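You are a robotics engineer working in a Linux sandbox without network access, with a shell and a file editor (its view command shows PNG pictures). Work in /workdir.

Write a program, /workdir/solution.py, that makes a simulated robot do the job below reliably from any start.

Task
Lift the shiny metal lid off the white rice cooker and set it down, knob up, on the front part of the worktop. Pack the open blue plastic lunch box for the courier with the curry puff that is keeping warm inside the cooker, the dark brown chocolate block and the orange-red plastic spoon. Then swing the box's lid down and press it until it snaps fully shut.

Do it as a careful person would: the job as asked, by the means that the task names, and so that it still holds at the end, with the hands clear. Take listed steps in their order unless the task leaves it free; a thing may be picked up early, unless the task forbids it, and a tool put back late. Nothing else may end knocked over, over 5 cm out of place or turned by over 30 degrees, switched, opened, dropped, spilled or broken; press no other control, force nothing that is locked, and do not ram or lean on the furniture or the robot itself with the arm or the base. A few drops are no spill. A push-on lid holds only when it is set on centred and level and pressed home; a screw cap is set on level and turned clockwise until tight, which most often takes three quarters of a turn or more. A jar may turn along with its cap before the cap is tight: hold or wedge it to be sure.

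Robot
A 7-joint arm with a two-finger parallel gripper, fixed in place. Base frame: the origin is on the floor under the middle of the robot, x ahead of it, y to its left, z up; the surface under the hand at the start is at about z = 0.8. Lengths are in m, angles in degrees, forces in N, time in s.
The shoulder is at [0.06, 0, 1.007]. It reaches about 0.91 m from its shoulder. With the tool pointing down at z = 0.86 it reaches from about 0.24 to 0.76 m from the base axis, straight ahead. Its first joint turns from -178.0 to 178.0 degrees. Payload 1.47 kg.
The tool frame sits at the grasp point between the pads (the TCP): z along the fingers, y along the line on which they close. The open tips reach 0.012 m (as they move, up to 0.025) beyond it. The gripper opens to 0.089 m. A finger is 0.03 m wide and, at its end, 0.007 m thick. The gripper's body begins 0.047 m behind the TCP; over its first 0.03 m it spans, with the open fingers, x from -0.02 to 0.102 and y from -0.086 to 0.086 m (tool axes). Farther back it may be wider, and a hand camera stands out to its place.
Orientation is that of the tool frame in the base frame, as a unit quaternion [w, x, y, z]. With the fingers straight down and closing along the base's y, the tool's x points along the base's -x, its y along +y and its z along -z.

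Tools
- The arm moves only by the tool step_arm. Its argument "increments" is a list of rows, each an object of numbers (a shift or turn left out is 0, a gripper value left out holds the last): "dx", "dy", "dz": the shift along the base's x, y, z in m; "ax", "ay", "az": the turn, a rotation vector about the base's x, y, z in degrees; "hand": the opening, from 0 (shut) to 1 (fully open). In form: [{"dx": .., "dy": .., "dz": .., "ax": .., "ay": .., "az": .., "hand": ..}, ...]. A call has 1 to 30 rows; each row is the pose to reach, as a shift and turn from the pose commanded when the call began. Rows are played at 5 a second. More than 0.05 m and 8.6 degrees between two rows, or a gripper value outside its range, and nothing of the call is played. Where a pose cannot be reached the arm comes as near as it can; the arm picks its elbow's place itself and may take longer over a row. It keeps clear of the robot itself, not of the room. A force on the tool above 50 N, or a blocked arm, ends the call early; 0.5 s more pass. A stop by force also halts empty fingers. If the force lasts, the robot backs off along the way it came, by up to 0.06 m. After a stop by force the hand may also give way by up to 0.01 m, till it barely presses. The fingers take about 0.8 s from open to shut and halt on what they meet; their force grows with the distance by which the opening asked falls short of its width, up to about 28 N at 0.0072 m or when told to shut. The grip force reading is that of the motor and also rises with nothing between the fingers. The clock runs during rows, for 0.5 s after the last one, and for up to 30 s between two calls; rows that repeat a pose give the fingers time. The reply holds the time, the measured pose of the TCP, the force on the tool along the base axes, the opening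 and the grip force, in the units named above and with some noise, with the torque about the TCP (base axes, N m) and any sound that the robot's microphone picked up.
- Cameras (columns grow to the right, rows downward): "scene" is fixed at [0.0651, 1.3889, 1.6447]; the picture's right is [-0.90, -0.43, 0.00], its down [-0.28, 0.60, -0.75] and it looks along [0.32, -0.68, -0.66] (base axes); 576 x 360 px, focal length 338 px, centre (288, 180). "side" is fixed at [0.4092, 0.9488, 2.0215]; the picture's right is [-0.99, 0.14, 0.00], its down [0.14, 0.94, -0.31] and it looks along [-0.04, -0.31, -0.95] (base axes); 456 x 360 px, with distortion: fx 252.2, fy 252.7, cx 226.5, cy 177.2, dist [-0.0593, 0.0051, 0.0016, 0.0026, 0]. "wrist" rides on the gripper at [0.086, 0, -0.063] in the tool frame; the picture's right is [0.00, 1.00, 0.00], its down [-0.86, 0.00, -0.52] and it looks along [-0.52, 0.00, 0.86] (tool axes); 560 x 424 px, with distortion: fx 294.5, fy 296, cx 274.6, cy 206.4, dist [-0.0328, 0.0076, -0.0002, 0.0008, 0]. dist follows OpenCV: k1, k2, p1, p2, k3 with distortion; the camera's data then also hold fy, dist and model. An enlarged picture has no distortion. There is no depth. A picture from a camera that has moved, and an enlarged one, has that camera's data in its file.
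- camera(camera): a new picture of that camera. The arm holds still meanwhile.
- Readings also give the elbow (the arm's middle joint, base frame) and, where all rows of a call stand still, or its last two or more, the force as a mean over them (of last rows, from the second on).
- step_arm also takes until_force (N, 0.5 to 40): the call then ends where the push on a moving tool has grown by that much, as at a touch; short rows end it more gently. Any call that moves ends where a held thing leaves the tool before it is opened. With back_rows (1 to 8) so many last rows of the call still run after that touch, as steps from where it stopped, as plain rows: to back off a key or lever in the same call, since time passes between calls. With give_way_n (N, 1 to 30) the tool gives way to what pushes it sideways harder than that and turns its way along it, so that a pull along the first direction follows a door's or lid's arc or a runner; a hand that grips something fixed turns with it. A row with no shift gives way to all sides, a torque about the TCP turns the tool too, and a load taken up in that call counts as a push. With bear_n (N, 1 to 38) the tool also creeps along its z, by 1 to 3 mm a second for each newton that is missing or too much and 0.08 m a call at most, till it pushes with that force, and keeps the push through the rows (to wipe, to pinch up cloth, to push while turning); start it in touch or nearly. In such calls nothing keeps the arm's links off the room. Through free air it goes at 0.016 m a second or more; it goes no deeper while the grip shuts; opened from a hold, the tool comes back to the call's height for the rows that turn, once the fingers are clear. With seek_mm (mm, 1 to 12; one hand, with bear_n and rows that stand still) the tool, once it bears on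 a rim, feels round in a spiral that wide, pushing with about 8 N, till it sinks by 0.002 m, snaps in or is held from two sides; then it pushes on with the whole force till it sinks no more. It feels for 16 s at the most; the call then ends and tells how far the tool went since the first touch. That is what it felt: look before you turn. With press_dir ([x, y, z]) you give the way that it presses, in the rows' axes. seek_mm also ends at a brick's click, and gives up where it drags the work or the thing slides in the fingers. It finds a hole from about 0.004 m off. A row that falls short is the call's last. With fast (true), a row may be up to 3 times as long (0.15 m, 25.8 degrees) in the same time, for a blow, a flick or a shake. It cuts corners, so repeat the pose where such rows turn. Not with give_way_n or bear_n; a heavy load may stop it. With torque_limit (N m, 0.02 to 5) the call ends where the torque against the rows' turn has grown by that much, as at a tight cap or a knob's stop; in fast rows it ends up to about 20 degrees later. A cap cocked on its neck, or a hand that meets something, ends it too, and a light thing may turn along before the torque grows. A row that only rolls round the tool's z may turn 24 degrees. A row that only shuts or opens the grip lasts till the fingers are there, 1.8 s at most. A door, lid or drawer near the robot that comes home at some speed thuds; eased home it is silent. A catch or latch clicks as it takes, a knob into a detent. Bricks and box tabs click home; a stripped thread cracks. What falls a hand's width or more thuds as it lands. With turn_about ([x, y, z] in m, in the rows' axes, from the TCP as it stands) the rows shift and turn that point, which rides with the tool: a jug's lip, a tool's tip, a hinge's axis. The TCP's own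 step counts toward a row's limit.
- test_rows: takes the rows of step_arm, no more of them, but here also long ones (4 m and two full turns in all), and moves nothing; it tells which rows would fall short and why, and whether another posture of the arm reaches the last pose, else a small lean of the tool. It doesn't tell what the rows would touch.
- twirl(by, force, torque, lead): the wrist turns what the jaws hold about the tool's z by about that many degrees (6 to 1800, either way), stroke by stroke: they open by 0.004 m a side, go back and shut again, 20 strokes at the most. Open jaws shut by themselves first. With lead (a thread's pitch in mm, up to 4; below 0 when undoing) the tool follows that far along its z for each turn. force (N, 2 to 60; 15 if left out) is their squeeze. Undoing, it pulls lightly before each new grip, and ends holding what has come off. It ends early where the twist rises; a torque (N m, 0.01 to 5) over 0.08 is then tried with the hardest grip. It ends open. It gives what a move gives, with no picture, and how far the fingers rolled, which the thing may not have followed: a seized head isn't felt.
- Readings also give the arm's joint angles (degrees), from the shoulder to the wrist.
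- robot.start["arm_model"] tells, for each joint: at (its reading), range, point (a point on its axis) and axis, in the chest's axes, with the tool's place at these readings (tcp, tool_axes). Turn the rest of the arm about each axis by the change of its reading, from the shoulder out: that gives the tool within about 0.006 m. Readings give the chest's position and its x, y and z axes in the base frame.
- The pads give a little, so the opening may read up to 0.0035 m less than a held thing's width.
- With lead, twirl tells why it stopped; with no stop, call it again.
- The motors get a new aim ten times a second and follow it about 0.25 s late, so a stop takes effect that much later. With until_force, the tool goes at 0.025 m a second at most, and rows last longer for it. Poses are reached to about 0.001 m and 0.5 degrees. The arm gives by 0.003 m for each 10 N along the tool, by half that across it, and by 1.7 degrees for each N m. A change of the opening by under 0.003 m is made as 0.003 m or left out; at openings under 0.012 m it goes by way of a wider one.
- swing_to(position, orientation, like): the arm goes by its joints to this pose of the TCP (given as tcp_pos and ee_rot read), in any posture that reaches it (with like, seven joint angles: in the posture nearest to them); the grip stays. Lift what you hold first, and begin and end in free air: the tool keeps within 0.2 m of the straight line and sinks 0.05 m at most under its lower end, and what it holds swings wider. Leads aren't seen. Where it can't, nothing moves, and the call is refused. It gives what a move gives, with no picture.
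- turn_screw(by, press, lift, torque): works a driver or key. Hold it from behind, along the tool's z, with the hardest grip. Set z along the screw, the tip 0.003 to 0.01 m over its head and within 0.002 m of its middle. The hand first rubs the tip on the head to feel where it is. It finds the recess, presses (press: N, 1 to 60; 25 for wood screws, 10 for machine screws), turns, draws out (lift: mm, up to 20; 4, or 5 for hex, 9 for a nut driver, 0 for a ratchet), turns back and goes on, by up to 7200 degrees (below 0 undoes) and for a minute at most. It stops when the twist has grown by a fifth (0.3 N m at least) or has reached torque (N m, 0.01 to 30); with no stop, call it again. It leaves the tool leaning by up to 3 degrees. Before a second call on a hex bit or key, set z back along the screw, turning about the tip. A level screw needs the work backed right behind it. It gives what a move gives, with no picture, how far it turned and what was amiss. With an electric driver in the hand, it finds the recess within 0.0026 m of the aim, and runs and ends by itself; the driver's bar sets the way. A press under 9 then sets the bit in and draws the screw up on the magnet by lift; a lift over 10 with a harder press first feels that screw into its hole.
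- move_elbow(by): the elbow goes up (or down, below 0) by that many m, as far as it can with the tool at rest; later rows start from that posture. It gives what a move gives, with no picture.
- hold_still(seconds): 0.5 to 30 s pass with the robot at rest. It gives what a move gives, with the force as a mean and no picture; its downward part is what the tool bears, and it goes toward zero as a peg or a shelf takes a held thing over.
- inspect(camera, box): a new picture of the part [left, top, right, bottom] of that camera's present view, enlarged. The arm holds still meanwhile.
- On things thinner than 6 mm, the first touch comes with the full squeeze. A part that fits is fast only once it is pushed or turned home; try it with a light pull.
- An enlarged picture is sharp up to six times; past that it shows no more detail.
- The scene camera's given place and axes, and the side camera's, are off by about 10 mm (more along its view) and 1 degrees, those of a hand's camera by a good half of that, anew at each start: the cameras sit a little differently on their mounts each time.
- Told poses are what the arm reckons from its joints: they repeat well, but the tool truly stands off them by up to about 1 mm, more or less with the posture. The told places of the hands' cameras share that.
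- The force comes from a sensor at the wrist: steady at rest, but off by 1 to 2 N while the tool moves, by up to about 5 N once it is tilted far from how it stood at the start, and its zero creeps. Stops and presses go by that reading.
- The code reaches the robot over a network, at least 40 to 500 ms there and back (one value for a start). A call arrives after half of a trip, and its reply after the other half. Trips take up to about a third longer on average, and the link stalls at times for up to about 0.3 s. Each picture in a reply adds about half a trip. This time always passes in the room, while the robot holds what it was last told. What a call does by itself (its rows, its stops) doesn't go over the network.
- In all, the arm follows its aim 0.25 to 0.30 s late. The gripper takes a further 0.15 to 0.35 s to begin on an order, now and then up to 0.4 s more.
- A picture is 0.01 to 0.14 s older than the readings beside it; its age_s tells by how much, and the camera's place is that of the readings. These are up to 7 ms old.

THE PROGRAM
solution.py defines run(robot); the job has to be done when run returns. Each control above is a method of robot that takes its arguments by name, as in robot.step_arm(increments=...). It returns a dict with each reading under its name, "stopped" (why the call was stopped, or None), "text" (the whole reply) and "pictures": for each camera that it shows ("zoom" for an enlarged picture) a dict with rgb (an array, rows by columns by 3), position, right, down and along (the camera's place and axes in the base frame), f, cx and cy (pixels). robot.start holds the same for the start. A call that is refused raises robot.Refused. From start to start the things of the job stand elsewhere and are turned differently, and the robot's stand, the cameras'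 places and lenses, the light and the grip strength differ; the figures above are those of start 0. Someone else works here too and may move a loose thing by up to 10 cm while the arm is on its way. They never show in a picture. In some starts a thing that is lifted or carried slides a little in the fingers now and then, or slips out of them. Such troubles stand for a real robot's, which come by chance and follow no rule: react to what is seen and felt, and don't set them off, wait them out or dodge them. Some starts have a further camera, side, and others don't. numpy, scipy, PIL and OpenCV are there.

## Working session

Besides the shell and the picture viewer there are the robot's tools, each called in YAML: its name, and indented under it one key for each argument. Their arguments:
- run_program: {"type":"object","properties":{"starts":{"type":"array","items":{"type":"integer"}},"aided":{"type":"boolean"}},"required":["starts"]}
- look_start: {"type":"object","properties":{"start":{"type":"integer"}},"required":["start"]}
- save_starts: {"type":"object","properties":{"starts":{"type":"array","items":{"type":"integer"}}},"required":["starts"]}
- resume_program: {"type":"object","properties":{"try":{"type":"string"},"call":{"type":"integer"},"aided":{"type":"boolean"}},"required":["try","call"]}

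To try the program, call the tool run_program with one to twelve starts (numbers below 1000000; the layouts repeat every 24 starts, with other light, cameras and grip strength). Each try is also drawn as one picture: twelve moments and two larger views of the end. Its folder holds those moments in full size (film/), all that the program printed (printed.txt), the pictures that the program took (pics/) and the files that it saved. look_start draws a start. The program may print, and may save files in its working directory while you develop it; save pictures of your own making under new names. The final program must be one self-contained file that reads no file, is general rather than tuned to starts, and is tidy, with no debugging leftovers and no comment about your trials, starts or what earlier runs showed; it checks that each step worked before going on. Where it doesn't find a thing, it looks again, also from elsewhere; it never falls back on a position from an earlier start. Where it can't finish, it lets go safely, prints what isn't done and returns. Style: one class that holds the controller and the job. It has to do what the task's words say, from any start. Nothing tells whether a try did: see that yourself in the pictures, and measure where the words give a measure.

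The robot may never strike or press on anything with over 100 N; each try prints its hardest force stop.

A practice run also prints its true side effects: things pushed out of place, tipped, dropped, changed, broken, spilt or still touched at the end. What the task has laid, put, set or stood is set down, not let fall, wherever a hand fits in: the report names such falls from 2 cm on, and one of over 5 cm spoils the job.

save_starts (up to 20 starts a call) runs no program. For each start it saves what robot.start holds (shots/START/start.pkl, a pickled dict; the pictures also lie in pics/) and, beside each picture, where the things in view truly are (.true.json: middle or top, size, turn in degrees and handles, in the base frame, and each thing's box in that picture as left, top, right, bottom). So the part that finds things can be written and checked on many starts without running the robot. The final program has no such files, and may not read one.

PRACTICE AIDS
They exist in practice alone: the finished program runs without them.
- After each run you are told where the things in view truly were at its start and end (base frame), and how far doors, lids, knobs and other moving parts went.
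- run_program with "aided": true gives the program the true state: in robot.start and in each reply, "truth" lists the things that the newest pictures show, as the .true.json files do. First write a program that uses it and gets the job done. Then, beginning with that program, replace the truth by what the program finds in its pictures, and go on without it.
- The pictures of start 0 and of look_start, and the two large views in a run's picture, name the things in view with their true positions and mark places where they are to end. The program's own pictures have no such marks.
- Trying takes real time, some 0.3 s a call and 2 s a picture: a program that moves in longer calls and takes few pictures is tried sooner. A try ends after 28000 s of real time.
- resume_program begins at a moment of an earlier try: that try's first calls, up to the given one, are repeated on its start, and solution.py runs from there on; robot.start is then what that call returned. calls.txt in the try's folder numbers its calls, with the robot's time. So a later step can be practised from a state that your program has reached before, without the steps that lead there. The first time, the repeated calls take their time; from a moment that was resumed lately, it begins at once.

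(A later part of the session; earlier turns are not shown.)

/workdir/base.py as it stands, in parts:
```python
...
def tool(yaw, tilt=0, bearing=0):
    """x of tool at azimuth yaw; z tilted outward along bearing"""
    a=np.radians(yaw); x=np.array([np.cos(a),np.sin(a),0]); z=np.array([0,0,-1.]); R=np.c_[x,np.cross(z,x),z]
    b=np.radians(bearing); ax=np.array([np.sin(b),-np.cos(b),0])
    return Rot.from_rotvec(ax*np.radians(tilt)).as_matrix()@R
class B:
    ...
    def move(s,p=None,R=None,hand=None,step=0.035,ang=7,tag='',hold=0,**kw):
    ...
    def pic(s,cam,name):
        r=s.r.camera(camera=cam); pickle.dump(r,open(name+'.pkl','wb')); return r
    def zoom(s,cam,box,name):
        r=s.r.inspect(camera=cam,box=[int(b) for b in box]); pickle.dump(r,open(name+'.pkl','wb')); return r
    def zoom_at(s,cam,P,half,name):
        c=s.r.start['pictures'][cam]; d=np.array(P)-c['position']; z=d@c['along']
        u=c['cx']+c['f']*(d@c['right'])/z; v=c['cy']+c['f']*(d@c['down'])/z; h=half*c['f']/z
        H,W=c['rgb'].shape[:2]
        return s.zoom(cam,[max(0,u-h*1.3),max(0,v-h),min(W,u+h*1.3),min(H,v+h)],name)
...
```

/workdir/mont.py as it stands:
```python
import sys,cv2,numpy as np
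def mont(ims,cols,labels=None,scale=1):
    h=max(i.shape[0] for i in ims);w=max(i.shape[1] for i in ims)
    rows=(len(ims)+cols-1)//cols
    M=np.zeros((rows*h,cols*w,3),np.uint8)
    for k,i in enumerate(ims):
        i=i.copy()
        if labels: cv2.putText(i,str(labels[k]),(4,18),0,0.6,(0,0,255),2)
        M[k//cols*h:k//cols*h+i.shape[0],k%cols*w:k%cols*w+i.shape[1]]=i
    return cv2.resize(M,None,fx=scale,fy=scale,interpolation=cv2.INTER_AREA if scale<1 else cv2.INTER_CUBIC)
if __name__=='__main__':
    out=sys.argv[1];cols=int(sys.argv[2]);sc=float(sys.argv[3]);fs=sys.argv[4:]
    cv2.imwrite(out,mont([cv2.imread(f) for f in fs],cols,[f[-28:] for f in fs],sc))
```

View /workdir/runs/003_start0/film.png

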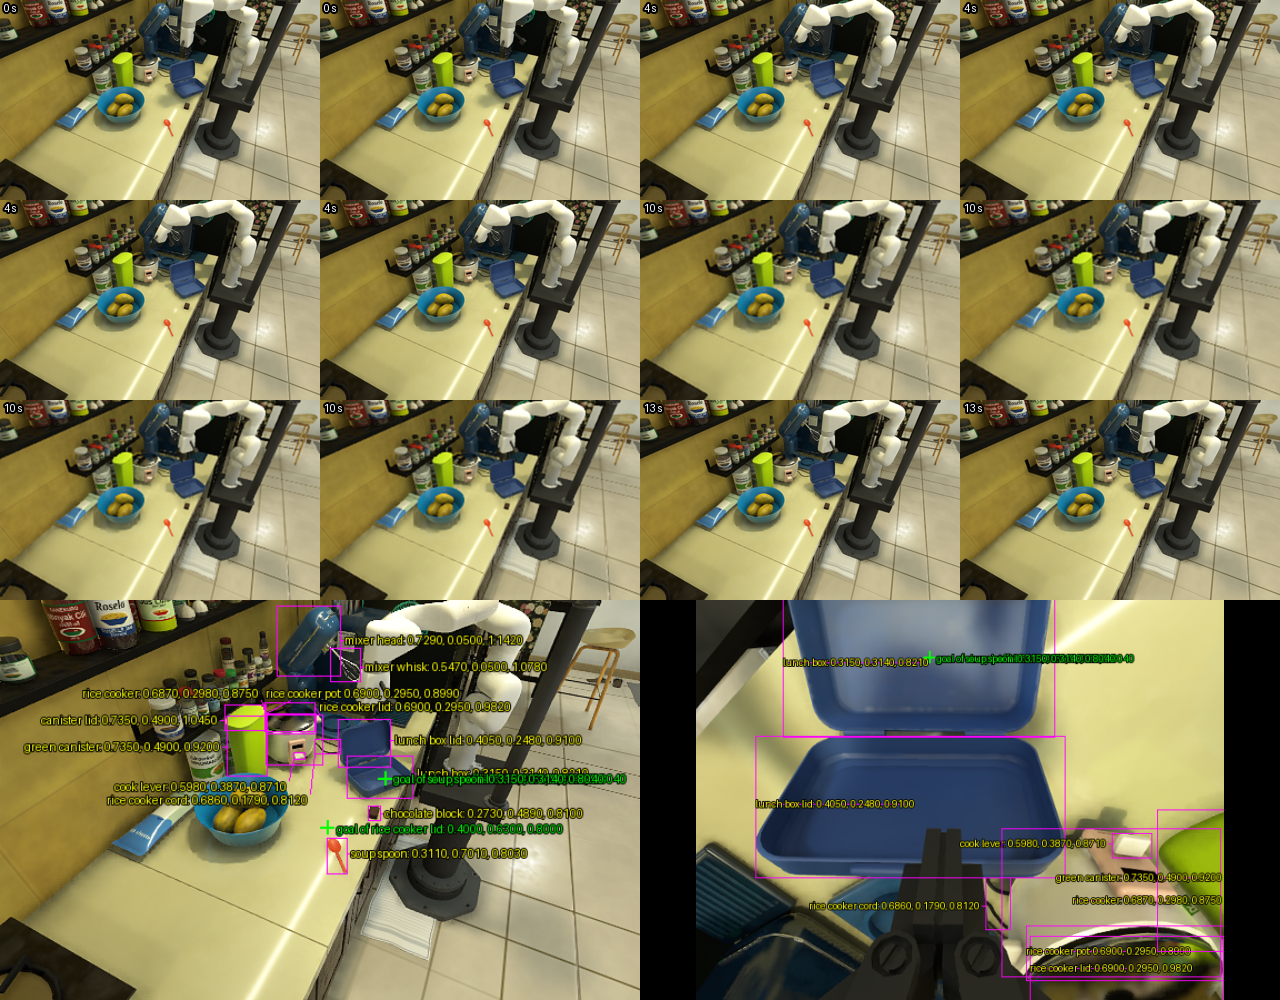

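```bash
cd /workdir; P=runs/003_start0/pics; python3 -c "
import cv2,glob
for f in sorted(glob.glob('$P/*zoom.png')): print(f,cv2.imread(f).shape,open(f[:-3]+'json').read())"; python3 mont.py v/a.png 2 1 $P/001_zoom.png $P/002_zoom.png $P/003_zoom.png $P/021_zoom.png; python3 mont.py v/b.png 2 1 $P/005_wrist.png $P/006_zoom.png $P/008_wrist.png $P/012_wrist.png
```

```text
runs/003_start0/pics/001_zoom.png (360, 576, 3) {"position": [0.0651, 1.3889, 1.6447], "right": [-0.9034, -0.4287, 0.0], "down": [-0.2834, 0.5973, -0.7503], "along": [0.3216, -0.6779, -0.6611], "f": 1763.3, "cx": 410.6, "cy": 605.2, "age_s": 0.044}
runs/003_start0/pics/002_zoom.png (360, 576, 3) {"position": [0.0651, 1.3889, 1.6447], "right": [-0.9034, -0.4287, 0.0], "down": [-0.2834, 0.5973, -0.7503], "along": [0.3216, -0.6779, -0.6611], "f": 1622.3, "cx": 33.6, "cy": 369.6, "age_s": 0.05}
runs/003_start0/pics/003_zoom.png (360, 576, 3) {"position": [0.0651, 1.3889, 1.6447], "right": [-0.9034, -0.4287, 0.0], "down": [-0.2834, 0.5973, -0.7503], "along": [0.3216, -0.6779, -0.6611], "f": 1086.3, "cx": 119.2, "cy": 568.9, "age_s": 0.057}
runs/003_start0/pics/006_zoom.png (420, 560, 3) {"position": [0.4639, 0.2997, 1.192], "right": [0.0007, 1.0, -0.0014], "down": [0.8569, 0.0001, 0.5156], "along": [0.5156, -0.0015, -0.8569], "f": 769.5, "cx": 266.0, "cy": 68.9, "age_s": 0.044}
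runs/003_start0/pics/021_zoom.png (360, 576, 3) {"position": [0.0651, 1.3889, 1.6447], "right": [-0.9034, -0.4287, 0.0], "down": [-0.2834, 0.5973, -0.7503], "along": [0.3216, -0.6779, -0.6611], "f": 1229.0, "cx": 98.9, "cy": 570.9, "age_s": 0.037}
```

View /workdir/v/a.png

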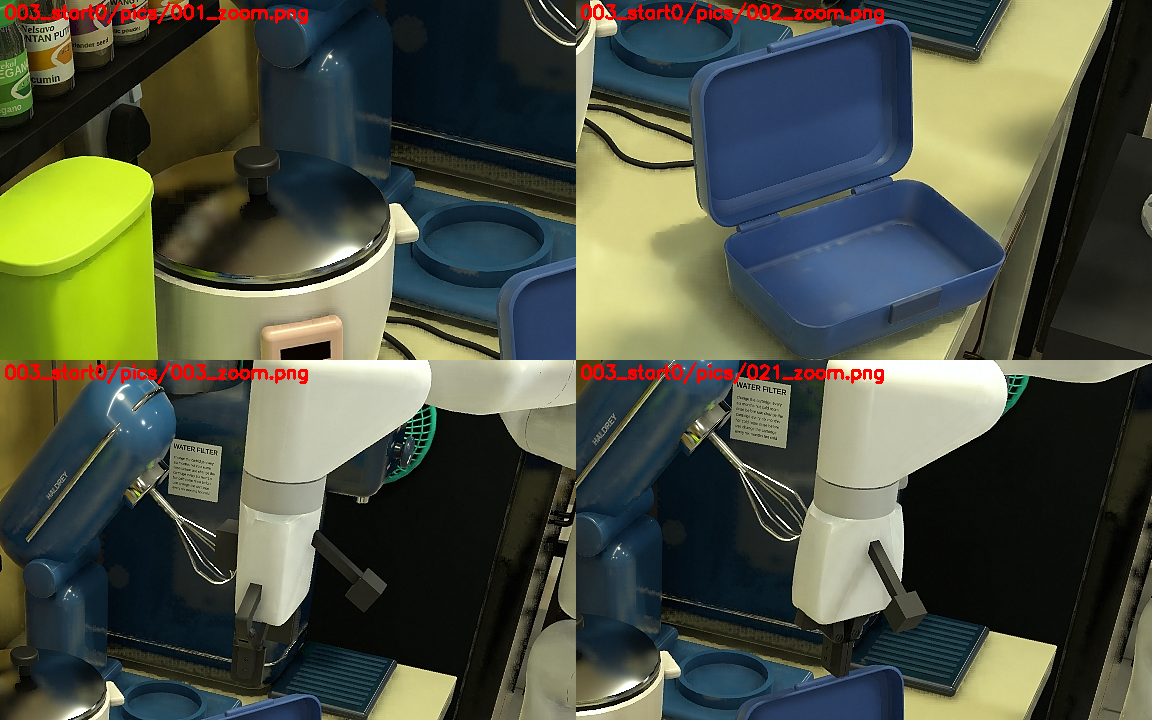

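View /workdir/v/b.png

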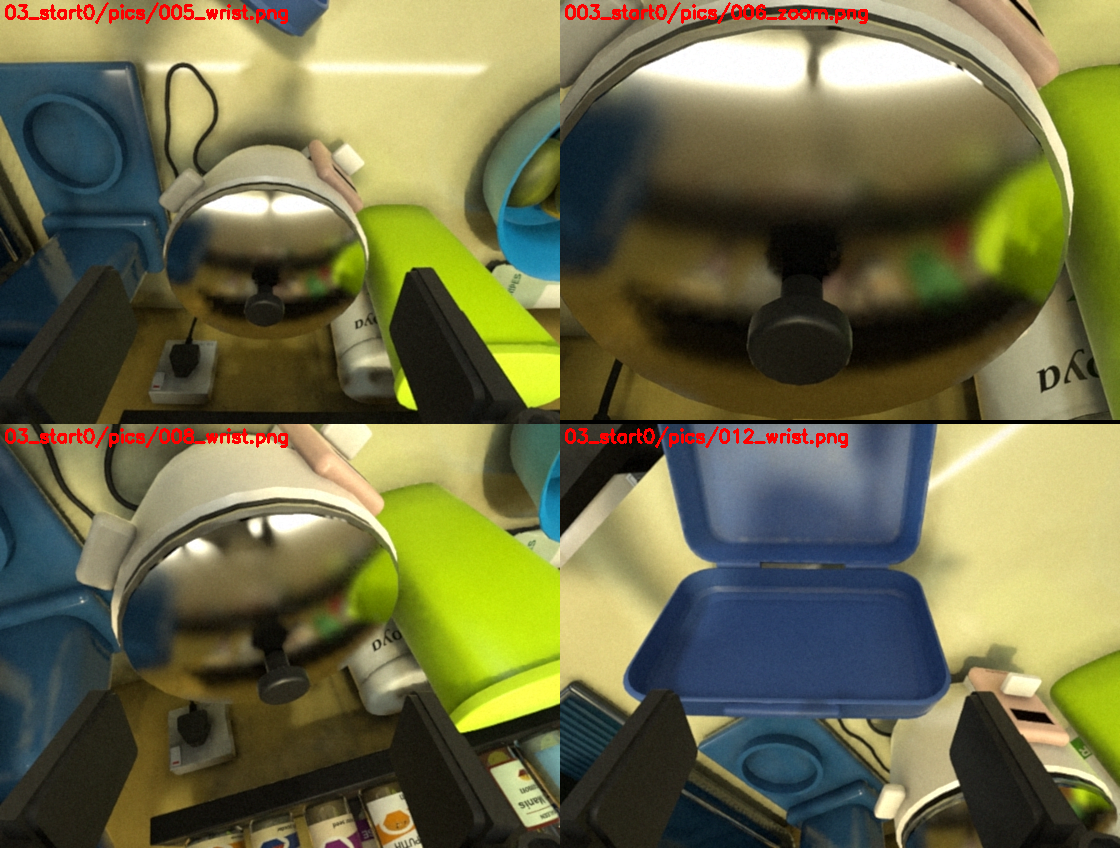

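```bash
cd /workdir; cat > solution.py <<'E'
exec(open('/workdir/base.py').read())
def run(robot):
    b=B(robot)
    K=np.array([.69,.295,1.003])
    R=tool(190,22,10)
    b.move(K-R[:,2]*.08,R,hand=.75)
    b.move(K,step=.02,hold=1)
    b.pic('wrist','w1')
    b.zoom_at('scene',K,.14,'z1')
    b.move(hand=0,tag='grip')
    b.move(K+[0,0,.03],step=.01,hold=2,tag='lift')
    b.pic('wrist','w2')
    b.zoom_at('scene',K,.14,'z2')
    b.move(K+[-.03,-.0,.08],hold=2,tag='lift')
    b.move([.5,.4,1.1],hold=2)
    b.move([.45,.53,1.0],tool(210,22,30),hold=2)
    b.move([.45,.53,.87],hold=2)
    b.pic('wrist','w3')
    b.move([.45,.53,.84],until_force=4,step=.005)
    b.zoom_at('scene',b.p,.14,'z3')
    b.move(hand=.8)
    b.move(b.p-b.R[:,2]*.06)
    b.move([.45,.45,1.1])
    b.move([.6,.28,1.1],tool(190,10,10))
    r=b.pic('wrist','w4');print(r['truth'])
    b.move([.66,.29,1.06],tool(190,10,10))
    r=b.pic('wrist','w5');print(r['truth'])
    b.zoom('wrist',[140,40,420,260],'w5z')
    b.zoom_at('side',K,.14,'z4')
E
```

```text
(no output)
```

run_program:
  starts: [0]
  aided: true

```text
start 0: the program ran to its end; ended at 27 s after 24 calls; force stops 0; side effects: none; picture: runs/004_start0/film.png
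truly, at the start (base frame, m): rice cooker lid middle [0.69, 0.295, 0.982], turned -135.0 degrees; worktop top [0.4, 0.63, 0.8], turned 180.0 degrees; lunch box top [0.315, 0.314, 0.804], turned -126.0 degrees; chocolate block middle [0.273, 0.489, 0.81], turned -83.0 degrees; soup spoon middle [0.311, 0.701, 0.803], turned -48.0 degrees; lunch box lid middle [0.405, 0.248, 0.91], turned to 105.0 degrees (shut 0.0, open 105.0); lunch box middle [0.315, 0.314, 0.821], turned -126.0 degrees; cook lever middle [0.598, 0.387, 0.871], turned to -0.0 degrees (shut 0.0, open 16.0); canister lid middle [0.735, 0.49, 1.045], turned 180.0 degrees; mixer whisk middle [0.547, 0.05, 1.078], turned to -0.0 degrees (shut 0.0, open 360.0); rice cooker pot middle [0.69, 0.295, 0.899], turned -135.0 degrees; rice cooker middle [0.687, 0.298, 0.875], turned -135.0 degrees
truly, at the end (base frame, m): rice cooker lid middle [0.45, 0.531, 0.828], turned -118.0 degrees; worktop top [0.4, 0.63, 0.8], turned 180.0 degrees; curry puff middle [0.69, 0.286, 0.853], turned 180.0 degrees; lunch box top [0.315, 0.314, 0.804], turned -126.0 degrees; chocolate block middle [0.273, 0.489, 0.81], turned -83.0 degrees; soup spoon middle [0.311, 0.701, 0.803], turned -48.0 degrees; lunch box lid middle [0.405, 0.248, 0.91], turned to 105.0 degrees (shut 0.0, open 105.0); rice cooker pot middle [0.69, 0.295, 0.899], turned -135.0 degrees; garlic powder jar middle [0.83, 0.253, 1.097], turned -117.0 degrees; coriander seed jar middle [0.83, 0.305, 1.122], turned -113.0 degrees; cumin jar middle [0.83, 0.36, 1.11], turned -118.0 degrees; baking soda jar middle [0.835, 0.197, 1.085], turned -125.0 degrees; rice cooker middle [0.687, 0.298, 0.875], turned -135.0 degrees; canister lid middle [0.735,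 0.49, 1.045], turned 180.0 degrees; oregano jar middle [0.83, 0.415, 1.105], turned -112.0 degrees; almond drop bottle middle [0.835, 0.197, 1.16], turned -125.0 degrees
truly, parts that move: lunch box lid turns from 0 (shut) to 105 (open) degrees: 105 at the start, 105 to 105 on the way, 105 at the end; cook lever turns from 0 (shut) to 16 (open) degrees: -0 at the start, -0 to -0 on the way, -0 at the end; mixer whisk turns from 0 (shut) to 360 (open) degrees: -0 at the start, -0 to -0 on the way, -0 at the end
ce': [-0.1, -0.1, 0.2], 'ft_torque': [0.01, -0.01, 0.01], 'grip_width': 0.0713, 'grasp_force': 0.1, 'joint angles': [30.8, 33.8, -6.7, 57.7, 0.9, 79.1, -164.8], 'stopped': None} ["joints allow a turn about the tool's z of: [360.0, -10.0]"] []
[{'name': 'rice cooker lid', 'centre': [0.45, 0.531, 0.828], 'size': [0.202, 0.202, 0.056], 'yaw': -118.0, 'tilt': 0, 'foot_top_z': [0.8, 0.856]}, {'name': 'worktop', 'top': [0.4, 0.63, 0.8], 'size': [0.32, 1.1], 'yaw': 180.0}, {'name': 'curry puff', 'centre': [0.69, 0.286, 0.853], 'size': [0.076, 0.042, 0.022], 'yaw': 180.0, 'tilt': 0, 'foot_top_z': [0.842, 0.864]}, {'name': 'lunch box', 'top': [0.315, 0.314, 0.804], 'size': [0.182, 0.11], 'yaw': -126.0}, {'name': 'chocolate block', 'centre': [0.273, 0.489, 0.81], 'size': [0.045, 0.032, 0.02], 'yaw': -83.0, 'tilt': 0, 'foot_top_z': [0.8, 0.82]}, {'name': 'soup spoon', 'centre': [0.311, 0.701, 0.803], 'size': [0.13, 0.036, 0.007], 'yaw': -48.0, 'tilt': 0, 'foot_top_z': [0.8, 0.807]}, {'name': 'lunch box lid', 'centre': [0.405, 0.248, 0.91], 'handles': [[0.407, 0.247, 0.981]], 'moves': 'turns', 'axis': [0.59, 0.81, 0.0], 'pivot': [0.372, 0.272, 0.844], 'now': 105.0, 'shut_open': [0.0, 105.0]}, {'name': 'rice cooker pot', 'centre': [0.69, 0.295, 0.899], 'size': [0.188, 0.188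, 0.122], 'yaw': -135.0, 'tilt': 0, 'foot_top_z': [0.838, 0.96]}, {'name': 'garlic powder jar', 'centre': [0.83, 0.253, 1.097], 'size': [0.042, 0.042, 0.075], 'yaw': -117.0, 'tilt': 0, 'foot_top_z': [1.06, 1.135]}, {'name': 'coriander seed jar', 'centre': [0.83, 0.305, 1.122], 'size': [0.042, 0.042, 0.125], 'yaw': -113.0, 'tilt': 0, 'foot_top_z': [1.06, 1.185]}, {'name': 'cumin jar', 'centre': [0.83, 0.36, 1.11], 'size': [0.042, 0.042, 0.1], 'yaw': -118.0, 'tilt': 0, 'foot_top_z': [1.06, 1.16]}, {'name': 'baking soda jar', 'centre': [0.835, 0.197, 1.085], 'size': [0.056, 0.056, 0.05], 'yaw': -125.0, 'tilt': 0, 'foot_top_z': [1.06, 1.11]}, {'name': 'rice cooker', 'centre': [0.687, 0.298, 0.875], 'size': [0.256, 0.225, 0.15], 'yaw': -135.0, 'tilt': 0, 'foot_top_z': [0.8, 0.95]}, {'name': 'canister lid', 'centre': [0.735, 0.49, 1.045], 'size': [0.092, 0.154, 0.009], 'yaw': 180.0, 'tilt': 0, 'foot_top_z': [1.04, 1.049]}, {'name': 'oregano jar', 'centre': [0.83, 0.415, 1.105], 'size': [0.042, 0.042, 0.09], 'yaw': -112.0, 'tilt': 0, 'foot_top_z': [1.06, 1.15]}, {'name': 'almond drop bottle', 'centre': [0.835, 0.197, 1.16], 'size': [0.032, 0.032, 0.1], 'yaw': -125.0, 'tilt': 0, 'foot_top_z': [1.11, 1.21]}]
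```

```bash
cd /workdir; cut -c1-420 runs/004_start0/printed.txt; P=runs/004_start0/pics; ls $P/*.png; python3 mont.py v/a.png 3 1 $(ls $P/*.png | tail -n +4)
```

```text
 {'clock': 3.0, 'tcp_pos': [0.6608, 0.29, 1.0775], 'ee_rot': [0.191, -0.087, 0.978, 0.018], 'force': [-0.3, -0.2, 0.2], 'ft_torque': [0.03, -0.03, 0.01], 'grip_width': 0.0667, 'grasp_force': 0.1, 'joint angles': [33.1, 21.7, -7.0, 78.1, -4.3, 59.1, -161.5], 'stopped': None} ["joints allow a turn about the tool's z of: [360.0, -10.0]"] []
 {'clock': 4.8, 'tcp_pos': [0.6902, 0.2951, 1.003], 'ee_rot': [0.191, -0.087, 0.978, 0.017], 'force': [0.2, 0.2, 0.9], 'ft_torque': [0.0, -0.04, 0.02], 'grip_width': 0.0667, 'grasp_force': 0.1, 'joint angles': [33.4, 28.8, -8.9, 79.8, -2.2, 50.3, -162.7], 'stopped': None} ["joints allow a turn about the tool's z of: [360.0, -20.0]"] []
grip {'clock': 7.0, 'tcp_pos': [0.6905, 0.2948, 1.0087], 'ee_rot': [0.192, -0.086, 0.978, 0.016], 'force': [-1.7, -1.0, 6.4], 'ft_torque': [0.07, -0.05, 0.01], 'grip_width': 0.0357, 'grasp_force': 27.9, 'joint angles': [33.4, 28.7, -8.9, 79.1, -2.4, 51.1, -162.6], 'stopped': None} ['mean force: [-1.08, -0.73, 4.63]', "joints allow a turn about the tool's z of: [360.0, -20.0]"] []
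lift {'clock': 8.8, 'tcp_pos': [0.6896, 0.2947, 1.0327], 'ee_rot': [0.191, -0.087, 0.978, 0.016], 'force': [-0.1, -0.1, -1.7], 'ft_torque': [0.02, -0.02, 0.01], 'grip_width': 0.0357, 'grasp_force': 27.5, 'joint angles': [33.0, 28.3, -8.5, 75.8, -2.5, 55.0, -162.8], 'stopped': None} ['mean force: [-0.17, -0.2, -1.61]', "joints allow a turn about the tool's z of: [360.0, -10.0]"] []
lift {'clock': 10.4, 'tcp_pos': [0.6601, 0.295, 1.0829], 'ee_rot': [0.191, -0.086, 0.978, 0.016], 'force': [-0.2, -0.2, -1.7], 'ft_torque': [0.03, -0.03, 0.01], 'grip_width': 0.0357, 'grasp_force': 27.6, 'joint angles': [34.3, 22.2, -8.0, 76.5, -4.0, 60.4, -161.3], 'stopped': None} ['mean force: [-0.54, -0.23, -1.6]', "joints allow a turn about the tool's z of: [360.0, -10.0]"] []
 {'clock': 12.7, 'tcp_pos': [0.5002, 0.4004, 1.1], 'ee_rot': [0.191, -0.086, 0.978, 0.016], 'force': [-0.1, -0.2, -1.7], 'ft_torque': [0.04, -0.02, 0.02], 'grip_width': 0.0357, 'grasp_force': 27.3, 'joint angles': [48.0, 8.6, -1.3, 91.2, -14.4, 63.0, -138.8], 'stopped': None} ['mean force: [-0.5, 0.0, -1.62]', "joints allow a turn about the tool's z of: [320.0, -30.0]"] []
 {'clock': 14.7, 'tcp_pos': [0.4499, 0.5301, 1.0003], 'ee_rot': [0.186, -0.253, 0.948, 0.05], 'force': [-0.1, -0.4, -1.6], 'ft_torque': [0.06, -0.01, 0.02], 'grip_width': 0.0357, 'grasp_force': 27.5, 'joint angles': [55.2, 21.4, 1.2, 90.6, -13.4, 48.7, -146.4], 'stopped': None} ['mean force: [-0.24, 0.15, -1.89]', "joints allow a turn about the tool's z of: [360.0, -30.0]"] []
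 {'clock': 16.5, 'tcp_pos': [0.4498, 0.5299, 0.8695], 'ee_rot': [0.185, -0.253, 0.948, 0.05], 'force': [-0.2, -0.2, -1.6], 'ft_torque': [0.03, -0.02, 0.01], 'grip_width': 0.0357, 'grasp_force': 27.4, 'joint angles': [54.9, 29.8, 0.6, 99.9, -18.6, 31.5, -140.2], 'stopped': None} ['mean force: [-0.03, 0.03, -1.98]', "joints allow a turn about the tool's z of: [360.0, -50.0]"] []
 {'clock': 18.1, 'tcp_pos': [0.4501, 0.53, 0.8586], 'ee_rot': [0.185, -0.253, 0.948, 0.05], 'force': [-0.1, -0.2, -1.4], 'ft_torque': [0.02, -0.02, 0.01], 'grip_width': 0.0357, 'grasp_force': 27.2, 'joint angles': [54.8, 30.8, 0.5, 100.2, -19.2, 30.3, -139.6], 'stopped': "stopped in row 4: the force on the tool changed by as much as was asked; the commanded pose now lies on the row's line, as far along as the tool go
 {'clock': 19.6, 'tcp_pos': [0.4502, 0.5299, 0.8586], 'ee_rot': [0.185, -0.253, 0.948, 0.05], 'force': [-0.1, -0.1, 0.1], 'ft_torque': [0.02, -0.01, 0.01], 'grip_width': 0.0713, 'grasp_force': 0.0, 'joint angles': [54.8, 30.8, 0.5, 100.2, -19.2, 30.3, -139.6], 'stopped': None} ['mean force: [-0.08, -0.17, -0.37]', "joints allow a turn about the tool's z of: [360.0, -50.0]"] []
 {'clock': 20.6, 'tcp_pos': [0.4299, 0.518, 0.914], 'ee_rot': [0.185, -0.253, 0.948, 0.05], 'force': [-0.5, -0.1, -0.6], 'ft_torque': [0.04, -0.07, 0.0], 'grip_width': 0.0713, 'grasp_force': 0.0, 'joint angles': [54.5, 22.3, 2.4, 103.4, -18.4, 35.7, -140.1], 'stopped': None} ["joints allow a turn about the tool's z of: [360.0, -40.0]"] []
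 {'clock': 22.6, 'tcp_pos': [0.4499, 0.45, 1.0999], 'ee_rot': [0.185, -0.253, 0.948, 0.05], 'force': [-0.1, -0.3, 0.2], 'ft_torque': [0.04, 0.0, 0.01], 'grip_width': 0.0713, 'grasp_force': 0.1, 'joint angles': [47.2, 6.8, 5.0, 94.2, -10.2, 58.8, -154.2], 'stopped': None} ["joints allow a turn about the tool's z of: [330.0, -20.0]"] []
 {'clock': 24.6, 'tcp_pos': [0.5998, 0.2804, 1.1001], 'ee_rot': [0.087, -0.089, 0.992, 0.007], 'force': [0.0, 0.1, 0.1], 'ft_torque': [-0.02, 0.01, 0.0], 'grip_width': 0.0713, 'grasp_force': 0.0, 'joint angles': [34.2, 19.8, -7.3, 72.3, -0.6, 78.6, -162.7], 'stopped': None} ["joints allow a turn about the tool's z of: [350.0, -10.0]"] []
[{'name': 'rice cooker lid', 'centre': [0.45, 0.531, 0.828], 'size': [0.202, 0.202, 0.056], 'yaw': -118.0, 'tilt': 0, 'foot_top_z': [0.8, 0.856]}, {'name': 'worktop', 'top': [0.4, 0.63, 0.8], 'size': [0.32, 1.1], 'yaw': 180.0}, {'name': 'curry puff', 'centre': [0.69, 0.286, 0.853], 'size': [0.076, 0.042, 0.022], 'yaw': 180.0, 'tilt': 0, 'foot_top_z': [0.842, 0.864]}, {'name': 'lunch box', 'top': [0.315, 0.314, 0.804]
 {'clock': 26.8, 'tcp_pos': [0.6596, 0.2904, 1.061], 'ee_rot': [0.087, -0.089, 0.992, 0.006], 'force': [-0.1, -0.1, 0.2], 'ft_torque': [0.01, -0.01, 0.01], 'grip_width': 0.0713, 'grasp_force': 0.1, 'joint angles': [30.8, 33.8, -6.7, 57.7, 0.9, 79.1, -164.8], 'stopped': None} ["joints allow a turn about the tool's z of: [360.0, -10.0]"] []
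[{'name': 'rice cooker lid', 'centre': [0.45, 0.531, 0.828], 'size': [0.202, 0.202, 0.056], 'yaw': -118.0, 'tilt': 0, 'foot_top_z': [0.8, 0.856]}, {'name': 'worktop', 'top': [0.4, 0.63, 0.8], 'size': [0.32, 1.1], 'yaw': 180.0}, {'name': 'curry puff', 'centre': [0.69, 0.286, 0.853], 'size': [0.076, 0.042, 0.022], 'yaw': 180.0, 'tilt': 0, 'foot_top_z': [0.842, 0.864]}, {'name': 'lunch box', 'top': [0.315, 0.314, 0.804]
runs/004_start0/pics/000_scene.png
runs/004_start0/pics/000_side.png
runs/004_start0/pics/000_wrist.png
runs/004_start0/pics/003_wrist.png
runs/004_start0/pics/004_zoom.png
runs/004_start0/pics/008_wrist.png
runs/004_start0/pics/009_zoom.png
runs/004_start0/pics/015_wrist.png
runs/004_start0/pics/018_zoom.png
runs/004_start0/pics/024_wrist.png
runs/004_start0/pics/026_wrist.png
runs/004_start0/pics/027_zoom.png
runs/004_start0/pics/028_zoom.png
```

View /workdir/v/a.png

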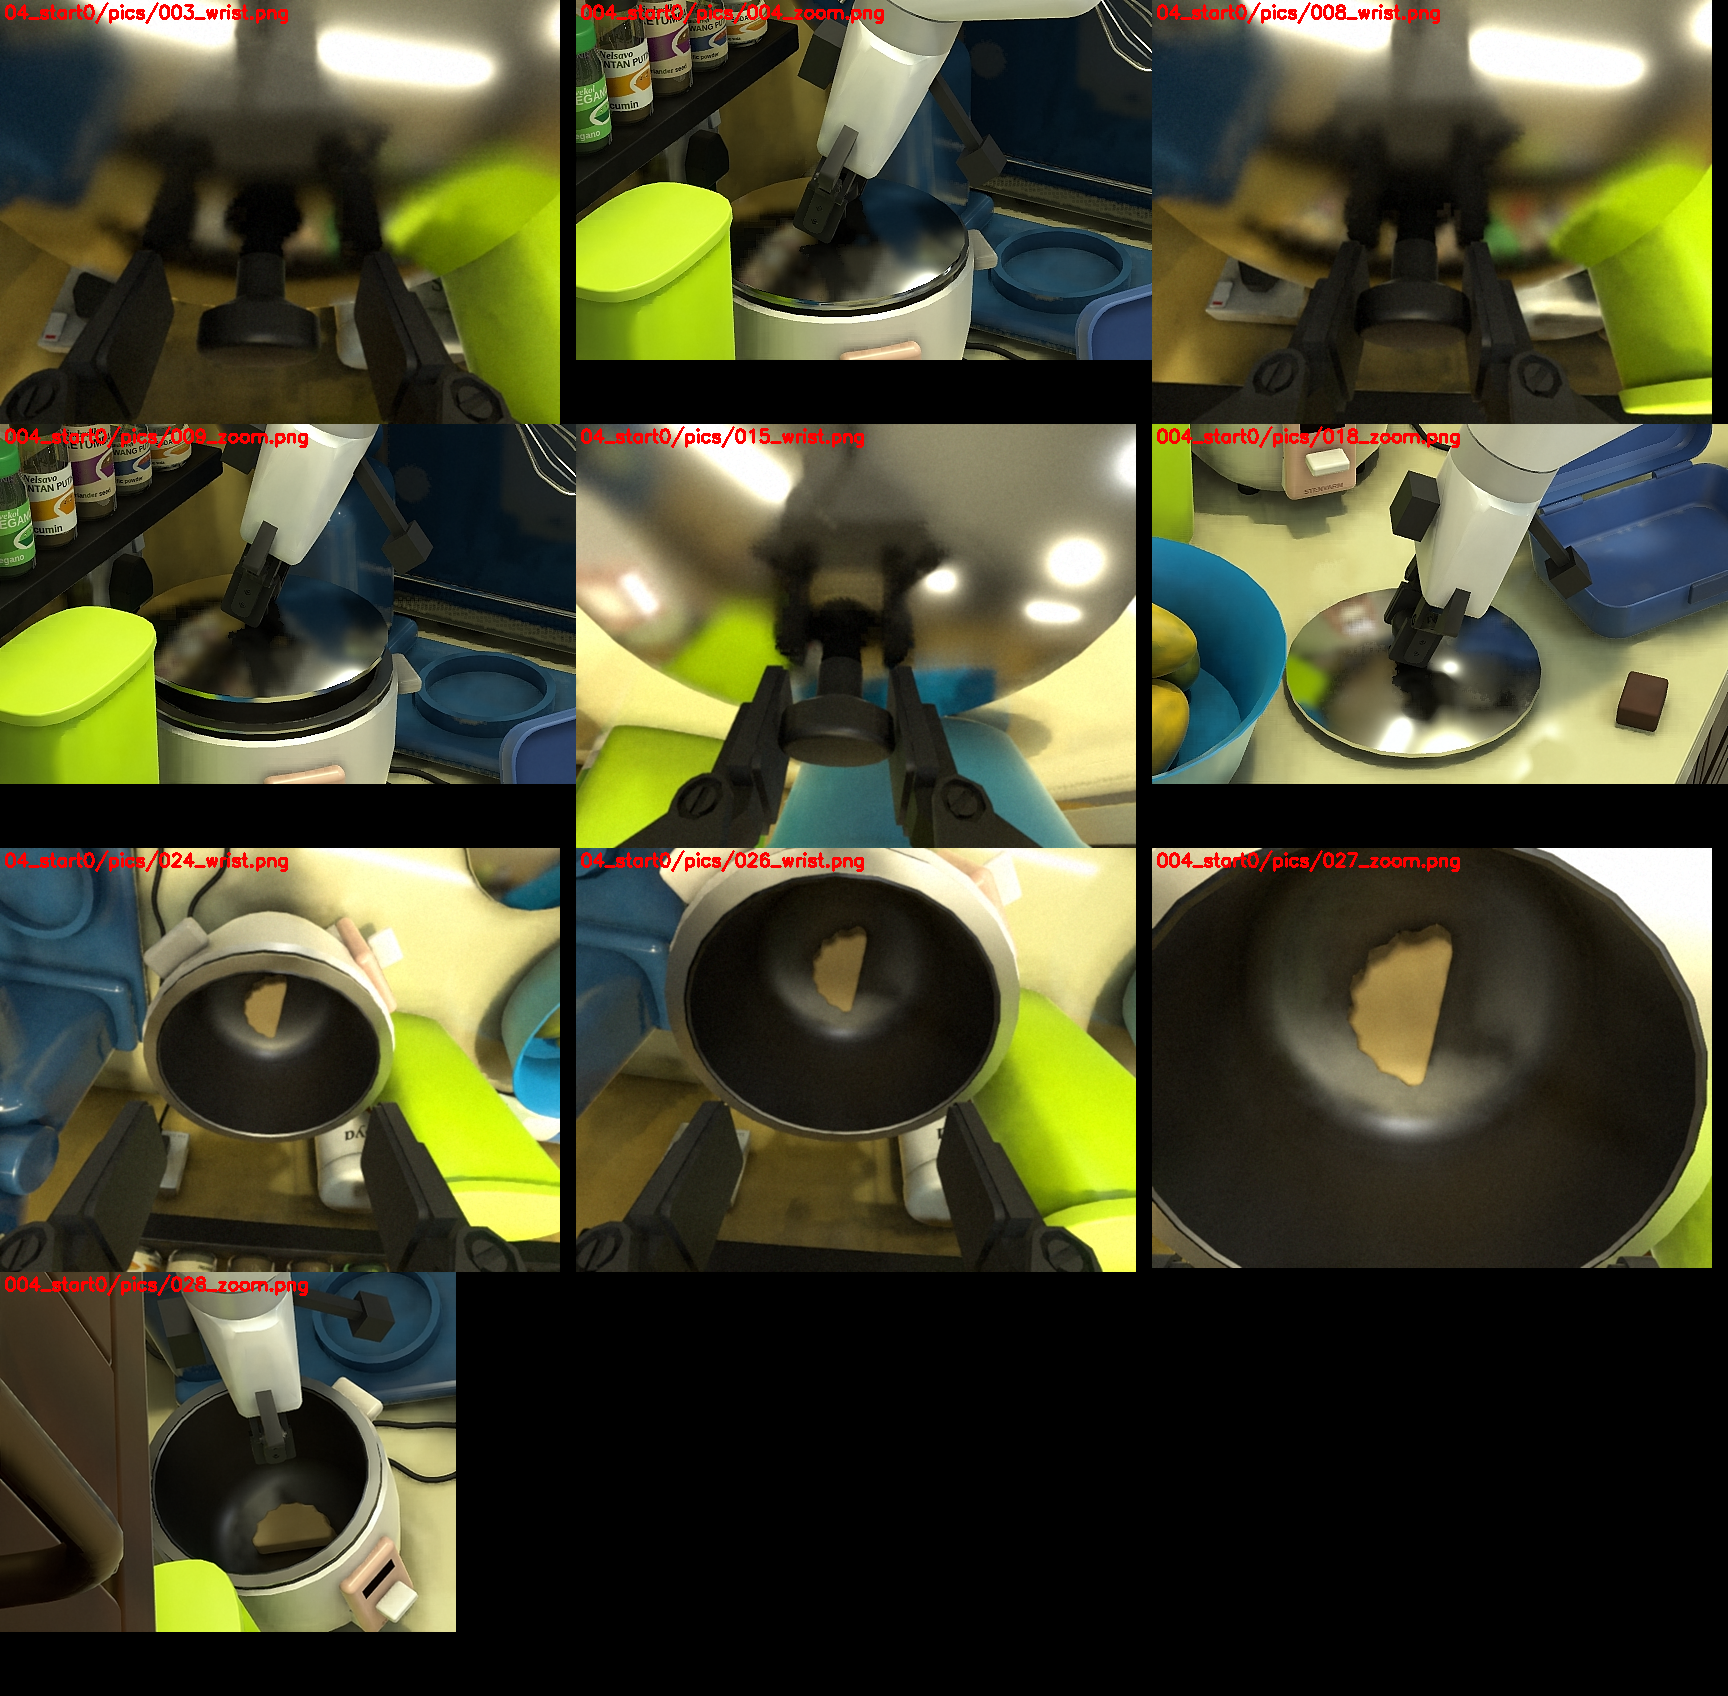

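```bash
cd /workdir; cat runs/004_start0/calls.txt | tail -8; cat > solution.py <<'E'
exec(open('/workdir/base.py').read())
def run(robot):
    b=B(robot)
    c=robot.start['pictures']['scene']
    P=np.array([.33,.62,1.03])
    ray=P+[0,-.04,.08]-c['position']; ray/=np.linalg.norm(ray)
    z=np.array([0,0,-1.]); z-=ray*(z@ray); z/=np.linalg.norm(z)
    for name,x in (('front',ray),('side',np.cross(z,ray)),('back',-ray)):
        R=np.c_[x,np.cross(z,x),z]
        b.move(P,R,hand=1)
        b.zoom_at('scene',P-z*.075,.125,name+'_open')
        if name!='side':
            b.move(hand=.6)
            b.zoom_at('scene',P-z*.075,.125,name+'_60')
E
```

```text
17 20.6 s step_arm
18 22.6 s step_arm
19 24.6 s step_arm
20 24.7 s camera
21 26.8 s step_arm
22 26.9 s camera
23 27.0 s inspect
24 27.1 s inspect
```

run_program:
  starts: [0]

```text
start 0: the program ran to its end; ended at 14 s after 10 calls; force stops 0; side effects: none; picture: runs/005_start0/film.png
truly, at the start (base frame, m): rice cooker lid middle [0.69, 0.295, 0.982], turned -135.0 degrees; worktop top [0.4, 0.63, 0.8], turned 180.0 degrees; lunch box top [0.315, 0.314, 0.804], turned -126.0 degrees; chocolate block middle [0.273, 0.489, 0.81], turned -83.0 degrees; soup spoon middle [0.311, 0.701, 0.803], turned -48.0 degrees; lunch box lid middle [0.405, 0.248, 0.91], turned to 105.0 degrees (shut 0.0, open 105.0); lunch box middle [0.315, 0.314, 0.821], turned -126.0 degrees; cook lever middle [0.598, 0.387, 0.871], turned to -0.0 degrees (shut 0.0, open 16.0); canister lid middle [0.735, 0.49, 1.045], turned 180.0 degrees; mixer whisk middle [0.547, 0.05, 1.078], turned to -0.0 degrees (shut 0.0, open 360.0); rice cooker pot middle [0.69, 0.295, 0.899], turned -135.0 degrees; rice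 cooker middle [0.687, 0.298, 0.875], turned -135.0 degrees
truly, at the end (base frame, m): rice cooker lid middle [0.69, 0.295, 0.982], turned -135.0 degrees; worktop top [0.4, 0.63, 0.8], turned 180.0 degrees; lunch box top [0.299, 0.35, 0.804], turned -131.0 degrees; chocolate block middle [0.273, 0.489, 0.81], turned -83.0 degrees; soup spoon middle [0.311, 0.701, 0.803], turned -48.0 degrees; lunch box lid middle [0.383, 0.277, 0.91], turned to 105.0 degrees (shut 0.0, open 105.0); mango middle [0.62, 0.677, 0.888], turned -160.0 degrees; mango middle [0.587, 0.729, 0.842], turned -92.0 degrees; lunch box middle [0.299, 0.35, 0.822], turned -131.0 degrees; mango middle [0.629, 0.634, 0.837], turned 165.0 degrees; blue basin middle [0.625, 0.705, 0.849], turned 180.0 degrees; cook lever middle [0.598, 0.387, 0.871], turned to -0.0 degrees (shut 0.0, open 16.0); mango middle [0.661, 0.738, 0.842], turned -83.0 degrees; canister lid middle [0.735, 0.49, 1.045], turned 180.0 degrees; green canister middle [0.735, 0.49, 0.92], turned 180.0 degrees
truly, parts that move: lunch box lid turns from 0 (shut) to 105 (open) degrees: 105 at the start, 104.9 to 105 on the way, 105 at the end; cook lever turns from 0 (shut) to 16 (open) degrees: -0 at the start, -0 to -0 on the way, -0 at the end; mixer whisk turns from 0 (shut) to 360 (open) degrees: -0 at the start, -0 to -0 on the way, -0 at the end
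 {'clock': 4.0, 'tcp_pos': [0.3307, 0.592, 1.0524], 'ee_rot': [-0.153, 0.711, -0.655, -0.205], 'force': [0.0, -0.3, 0.1], 'ft_torque': [0.02, -0.01, -0.01], 'grip_width': 0.0887, 'grasp_force': 0.1, 'joint angles': [9.3, 81.2, 114.9, 85.8, -81.3, 85.6, -175.7], 'stopped': 'stopped in row 16: the arm was blocked (forearm on something outside); the commanded pose is now the measured one'} ['out of reach, approached as far as the arm can: row 15 (row 15: joint 7 at its end (1 is at the shoulder); short by 0.015 m and 7.0 degrees)', "joints allow a turn about the tool's z of: [360.0, 0.0]", 'the forearm leant on something, up to 29 N', 'stops so far: 1', 'stopped in row 16: the arm was blocked (forearm on something outside); the commanded pose is now the measured one'] []
 {'clock': 5.5, 'tcp_pos': [0.3304, 0.5915, 1.0528], 'ee_rot': [-0.154, 0.712, -0.653, -0.206], 'force': [0.0, -0.2, 0.0], 'ft_torque': [0.03, 0.0, -0.01], 'grip_width': 0.0528, 'grasp_force': 0.0, 'joint angles': [9.1, 81.3, 115.0, 86.1, -81.3, 85.4, -175.9], 'stopped': None} ['mean force: [0.07, -0.17, -0.02]', "joints allow a turn about the tool's z of: [360.0, 0.0]", 'the forearm leant on something, up to 10 N', 'stops so far: 1'] []
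 {'clock': 8.7, 'tcp_pos': [0.3283, 0.6202, 1.0276], 'ee_rot': [-0.044, -0.155, 0.948, 0.273], 'force': [-0.1, -0.2, 0.3], 'ft_torque': [0.0, -0.01, -0.01], 'grip_width': 0.0887, 'grasp_force': 0.2, 'joint angles': [12.4, 82.9, 111.5, 81.4, -79.3, 80.8, -101.7], 'stopped': None} ["joints allow a turn about the tool's z of: [280.0, -70.0]", 'the forearm leant on something, up to 28 N', 'stops so far: 1'] []
 {'clock': 12.0, 'tcp_pos': [0.3277, 0.6202, 1.0279], 'ee_rot': [-0.225, 0.563, 0.778, 0.162], 'force': [-0.5, 0.1, 0.0], 'ft_torque': [0.0, -0.04, -0.02], 'grip_width': 0.0887, 'grasp_force': 0.1, 'joint angles': [11.1, 79.5, 107.7, 81.7, -74.9, 77.3, -12.0], 'stopped': None} ["joints allow a turn about the tool's z of: [190.0, -160.0]", 'stops so far: 1'] []
 {'clock': 13.6, 'tcp_pos': [0.3278, 0.6202, 1.0278], 'ee_rot': [-0.224, 0.563, 0.779, 0.162], 'force': [-0.2, -0.1, 0.2], 'ft_torque': [0.0, -0.03, -0.01], 'grip_width': 0.0528, 'grasp_force': 0.1, 'joint angles': [11.1, 79.5, 107.7, 81.7, -74.9, 77.4, -12.1], 'stopped': None} ['mean force: [-0.17, -0.12, 0.1]', "joints allow a turn about the tool's z of: [190.0, -160.0]", 'stops so far: 1'] []
```

```bash
cd /workdir; cat > g.py <<'E'
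import pickle,numpy as np,cv2
from scipy.spatial.transform import Rotation as Rot
from mont import mont
ims=[]
for n,p,q,ax in(('side_open',[0.3283, 0.6202, 1.0276],[-0.044, -0.155, 0.948, 0.273],0),('back_open',[0.3277, 0.6202, 1.0279],[-0.225, 0.563, 0.778, 0.162],1),('back_60',[0.3277, 0.6202, 1.0279],[-0.225, 0.563, 0.778, 0.162],1),('front_60',[0.3304, 0.5915, 1.0528],[-0.154, 0.712, -0.653, -0.206],1)):
    c=pickle.load(open(f'runs/005_start0/{n}.pkl','rb'))['pictures']['zoom']
    R=Rot.from_quat(q[1:]+q[:1]).as_matrix()
    a=np.arange(-.12,.12,.0003); z=np.arange(-.2,.04,.0003)
    A,Z=np.meshgrid(a,z)
    P=np.array(p)+A[...,None]*R[:,ax]+Z[...,None]*R[:,2]-c['position']
    d=P@c['along'];u=c['cx']+c['f']*(P@c['right'])/d;v=c['cy']+c['f']*(P@c['down'])/d
    im=cv2.remap(c['rgb'][...,::-1].copy(),u.astype('f'),v.astype('f'),cv2.INTER_CUBIC)
    im=(255*(im/255)**.7).astype(np.uint8)
    for t in np.arange(-.12,.121,.02):
        x=int((t+.12)/.0003);cv2.line(im,(x,0),(x,799),(0,255,255),1);cv2.putText(im,'%d'%round(t*1000),(x,790),0,.4,(0,0,255))
    for t in np.arange(-.2,.04,.02):
        x=int((t+.2)/.0003);cv2.line(im,(0,x),(799,x),(0,255,255),1);cv2.putText(im,'%d'%round(t*1000),(0,x),0,.4,(0,0,255))
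    ims.append(im)
cv2.imwrite('v/a.png',mont(ims,2))
E
python3 g.py
```

```text
(no output)
```

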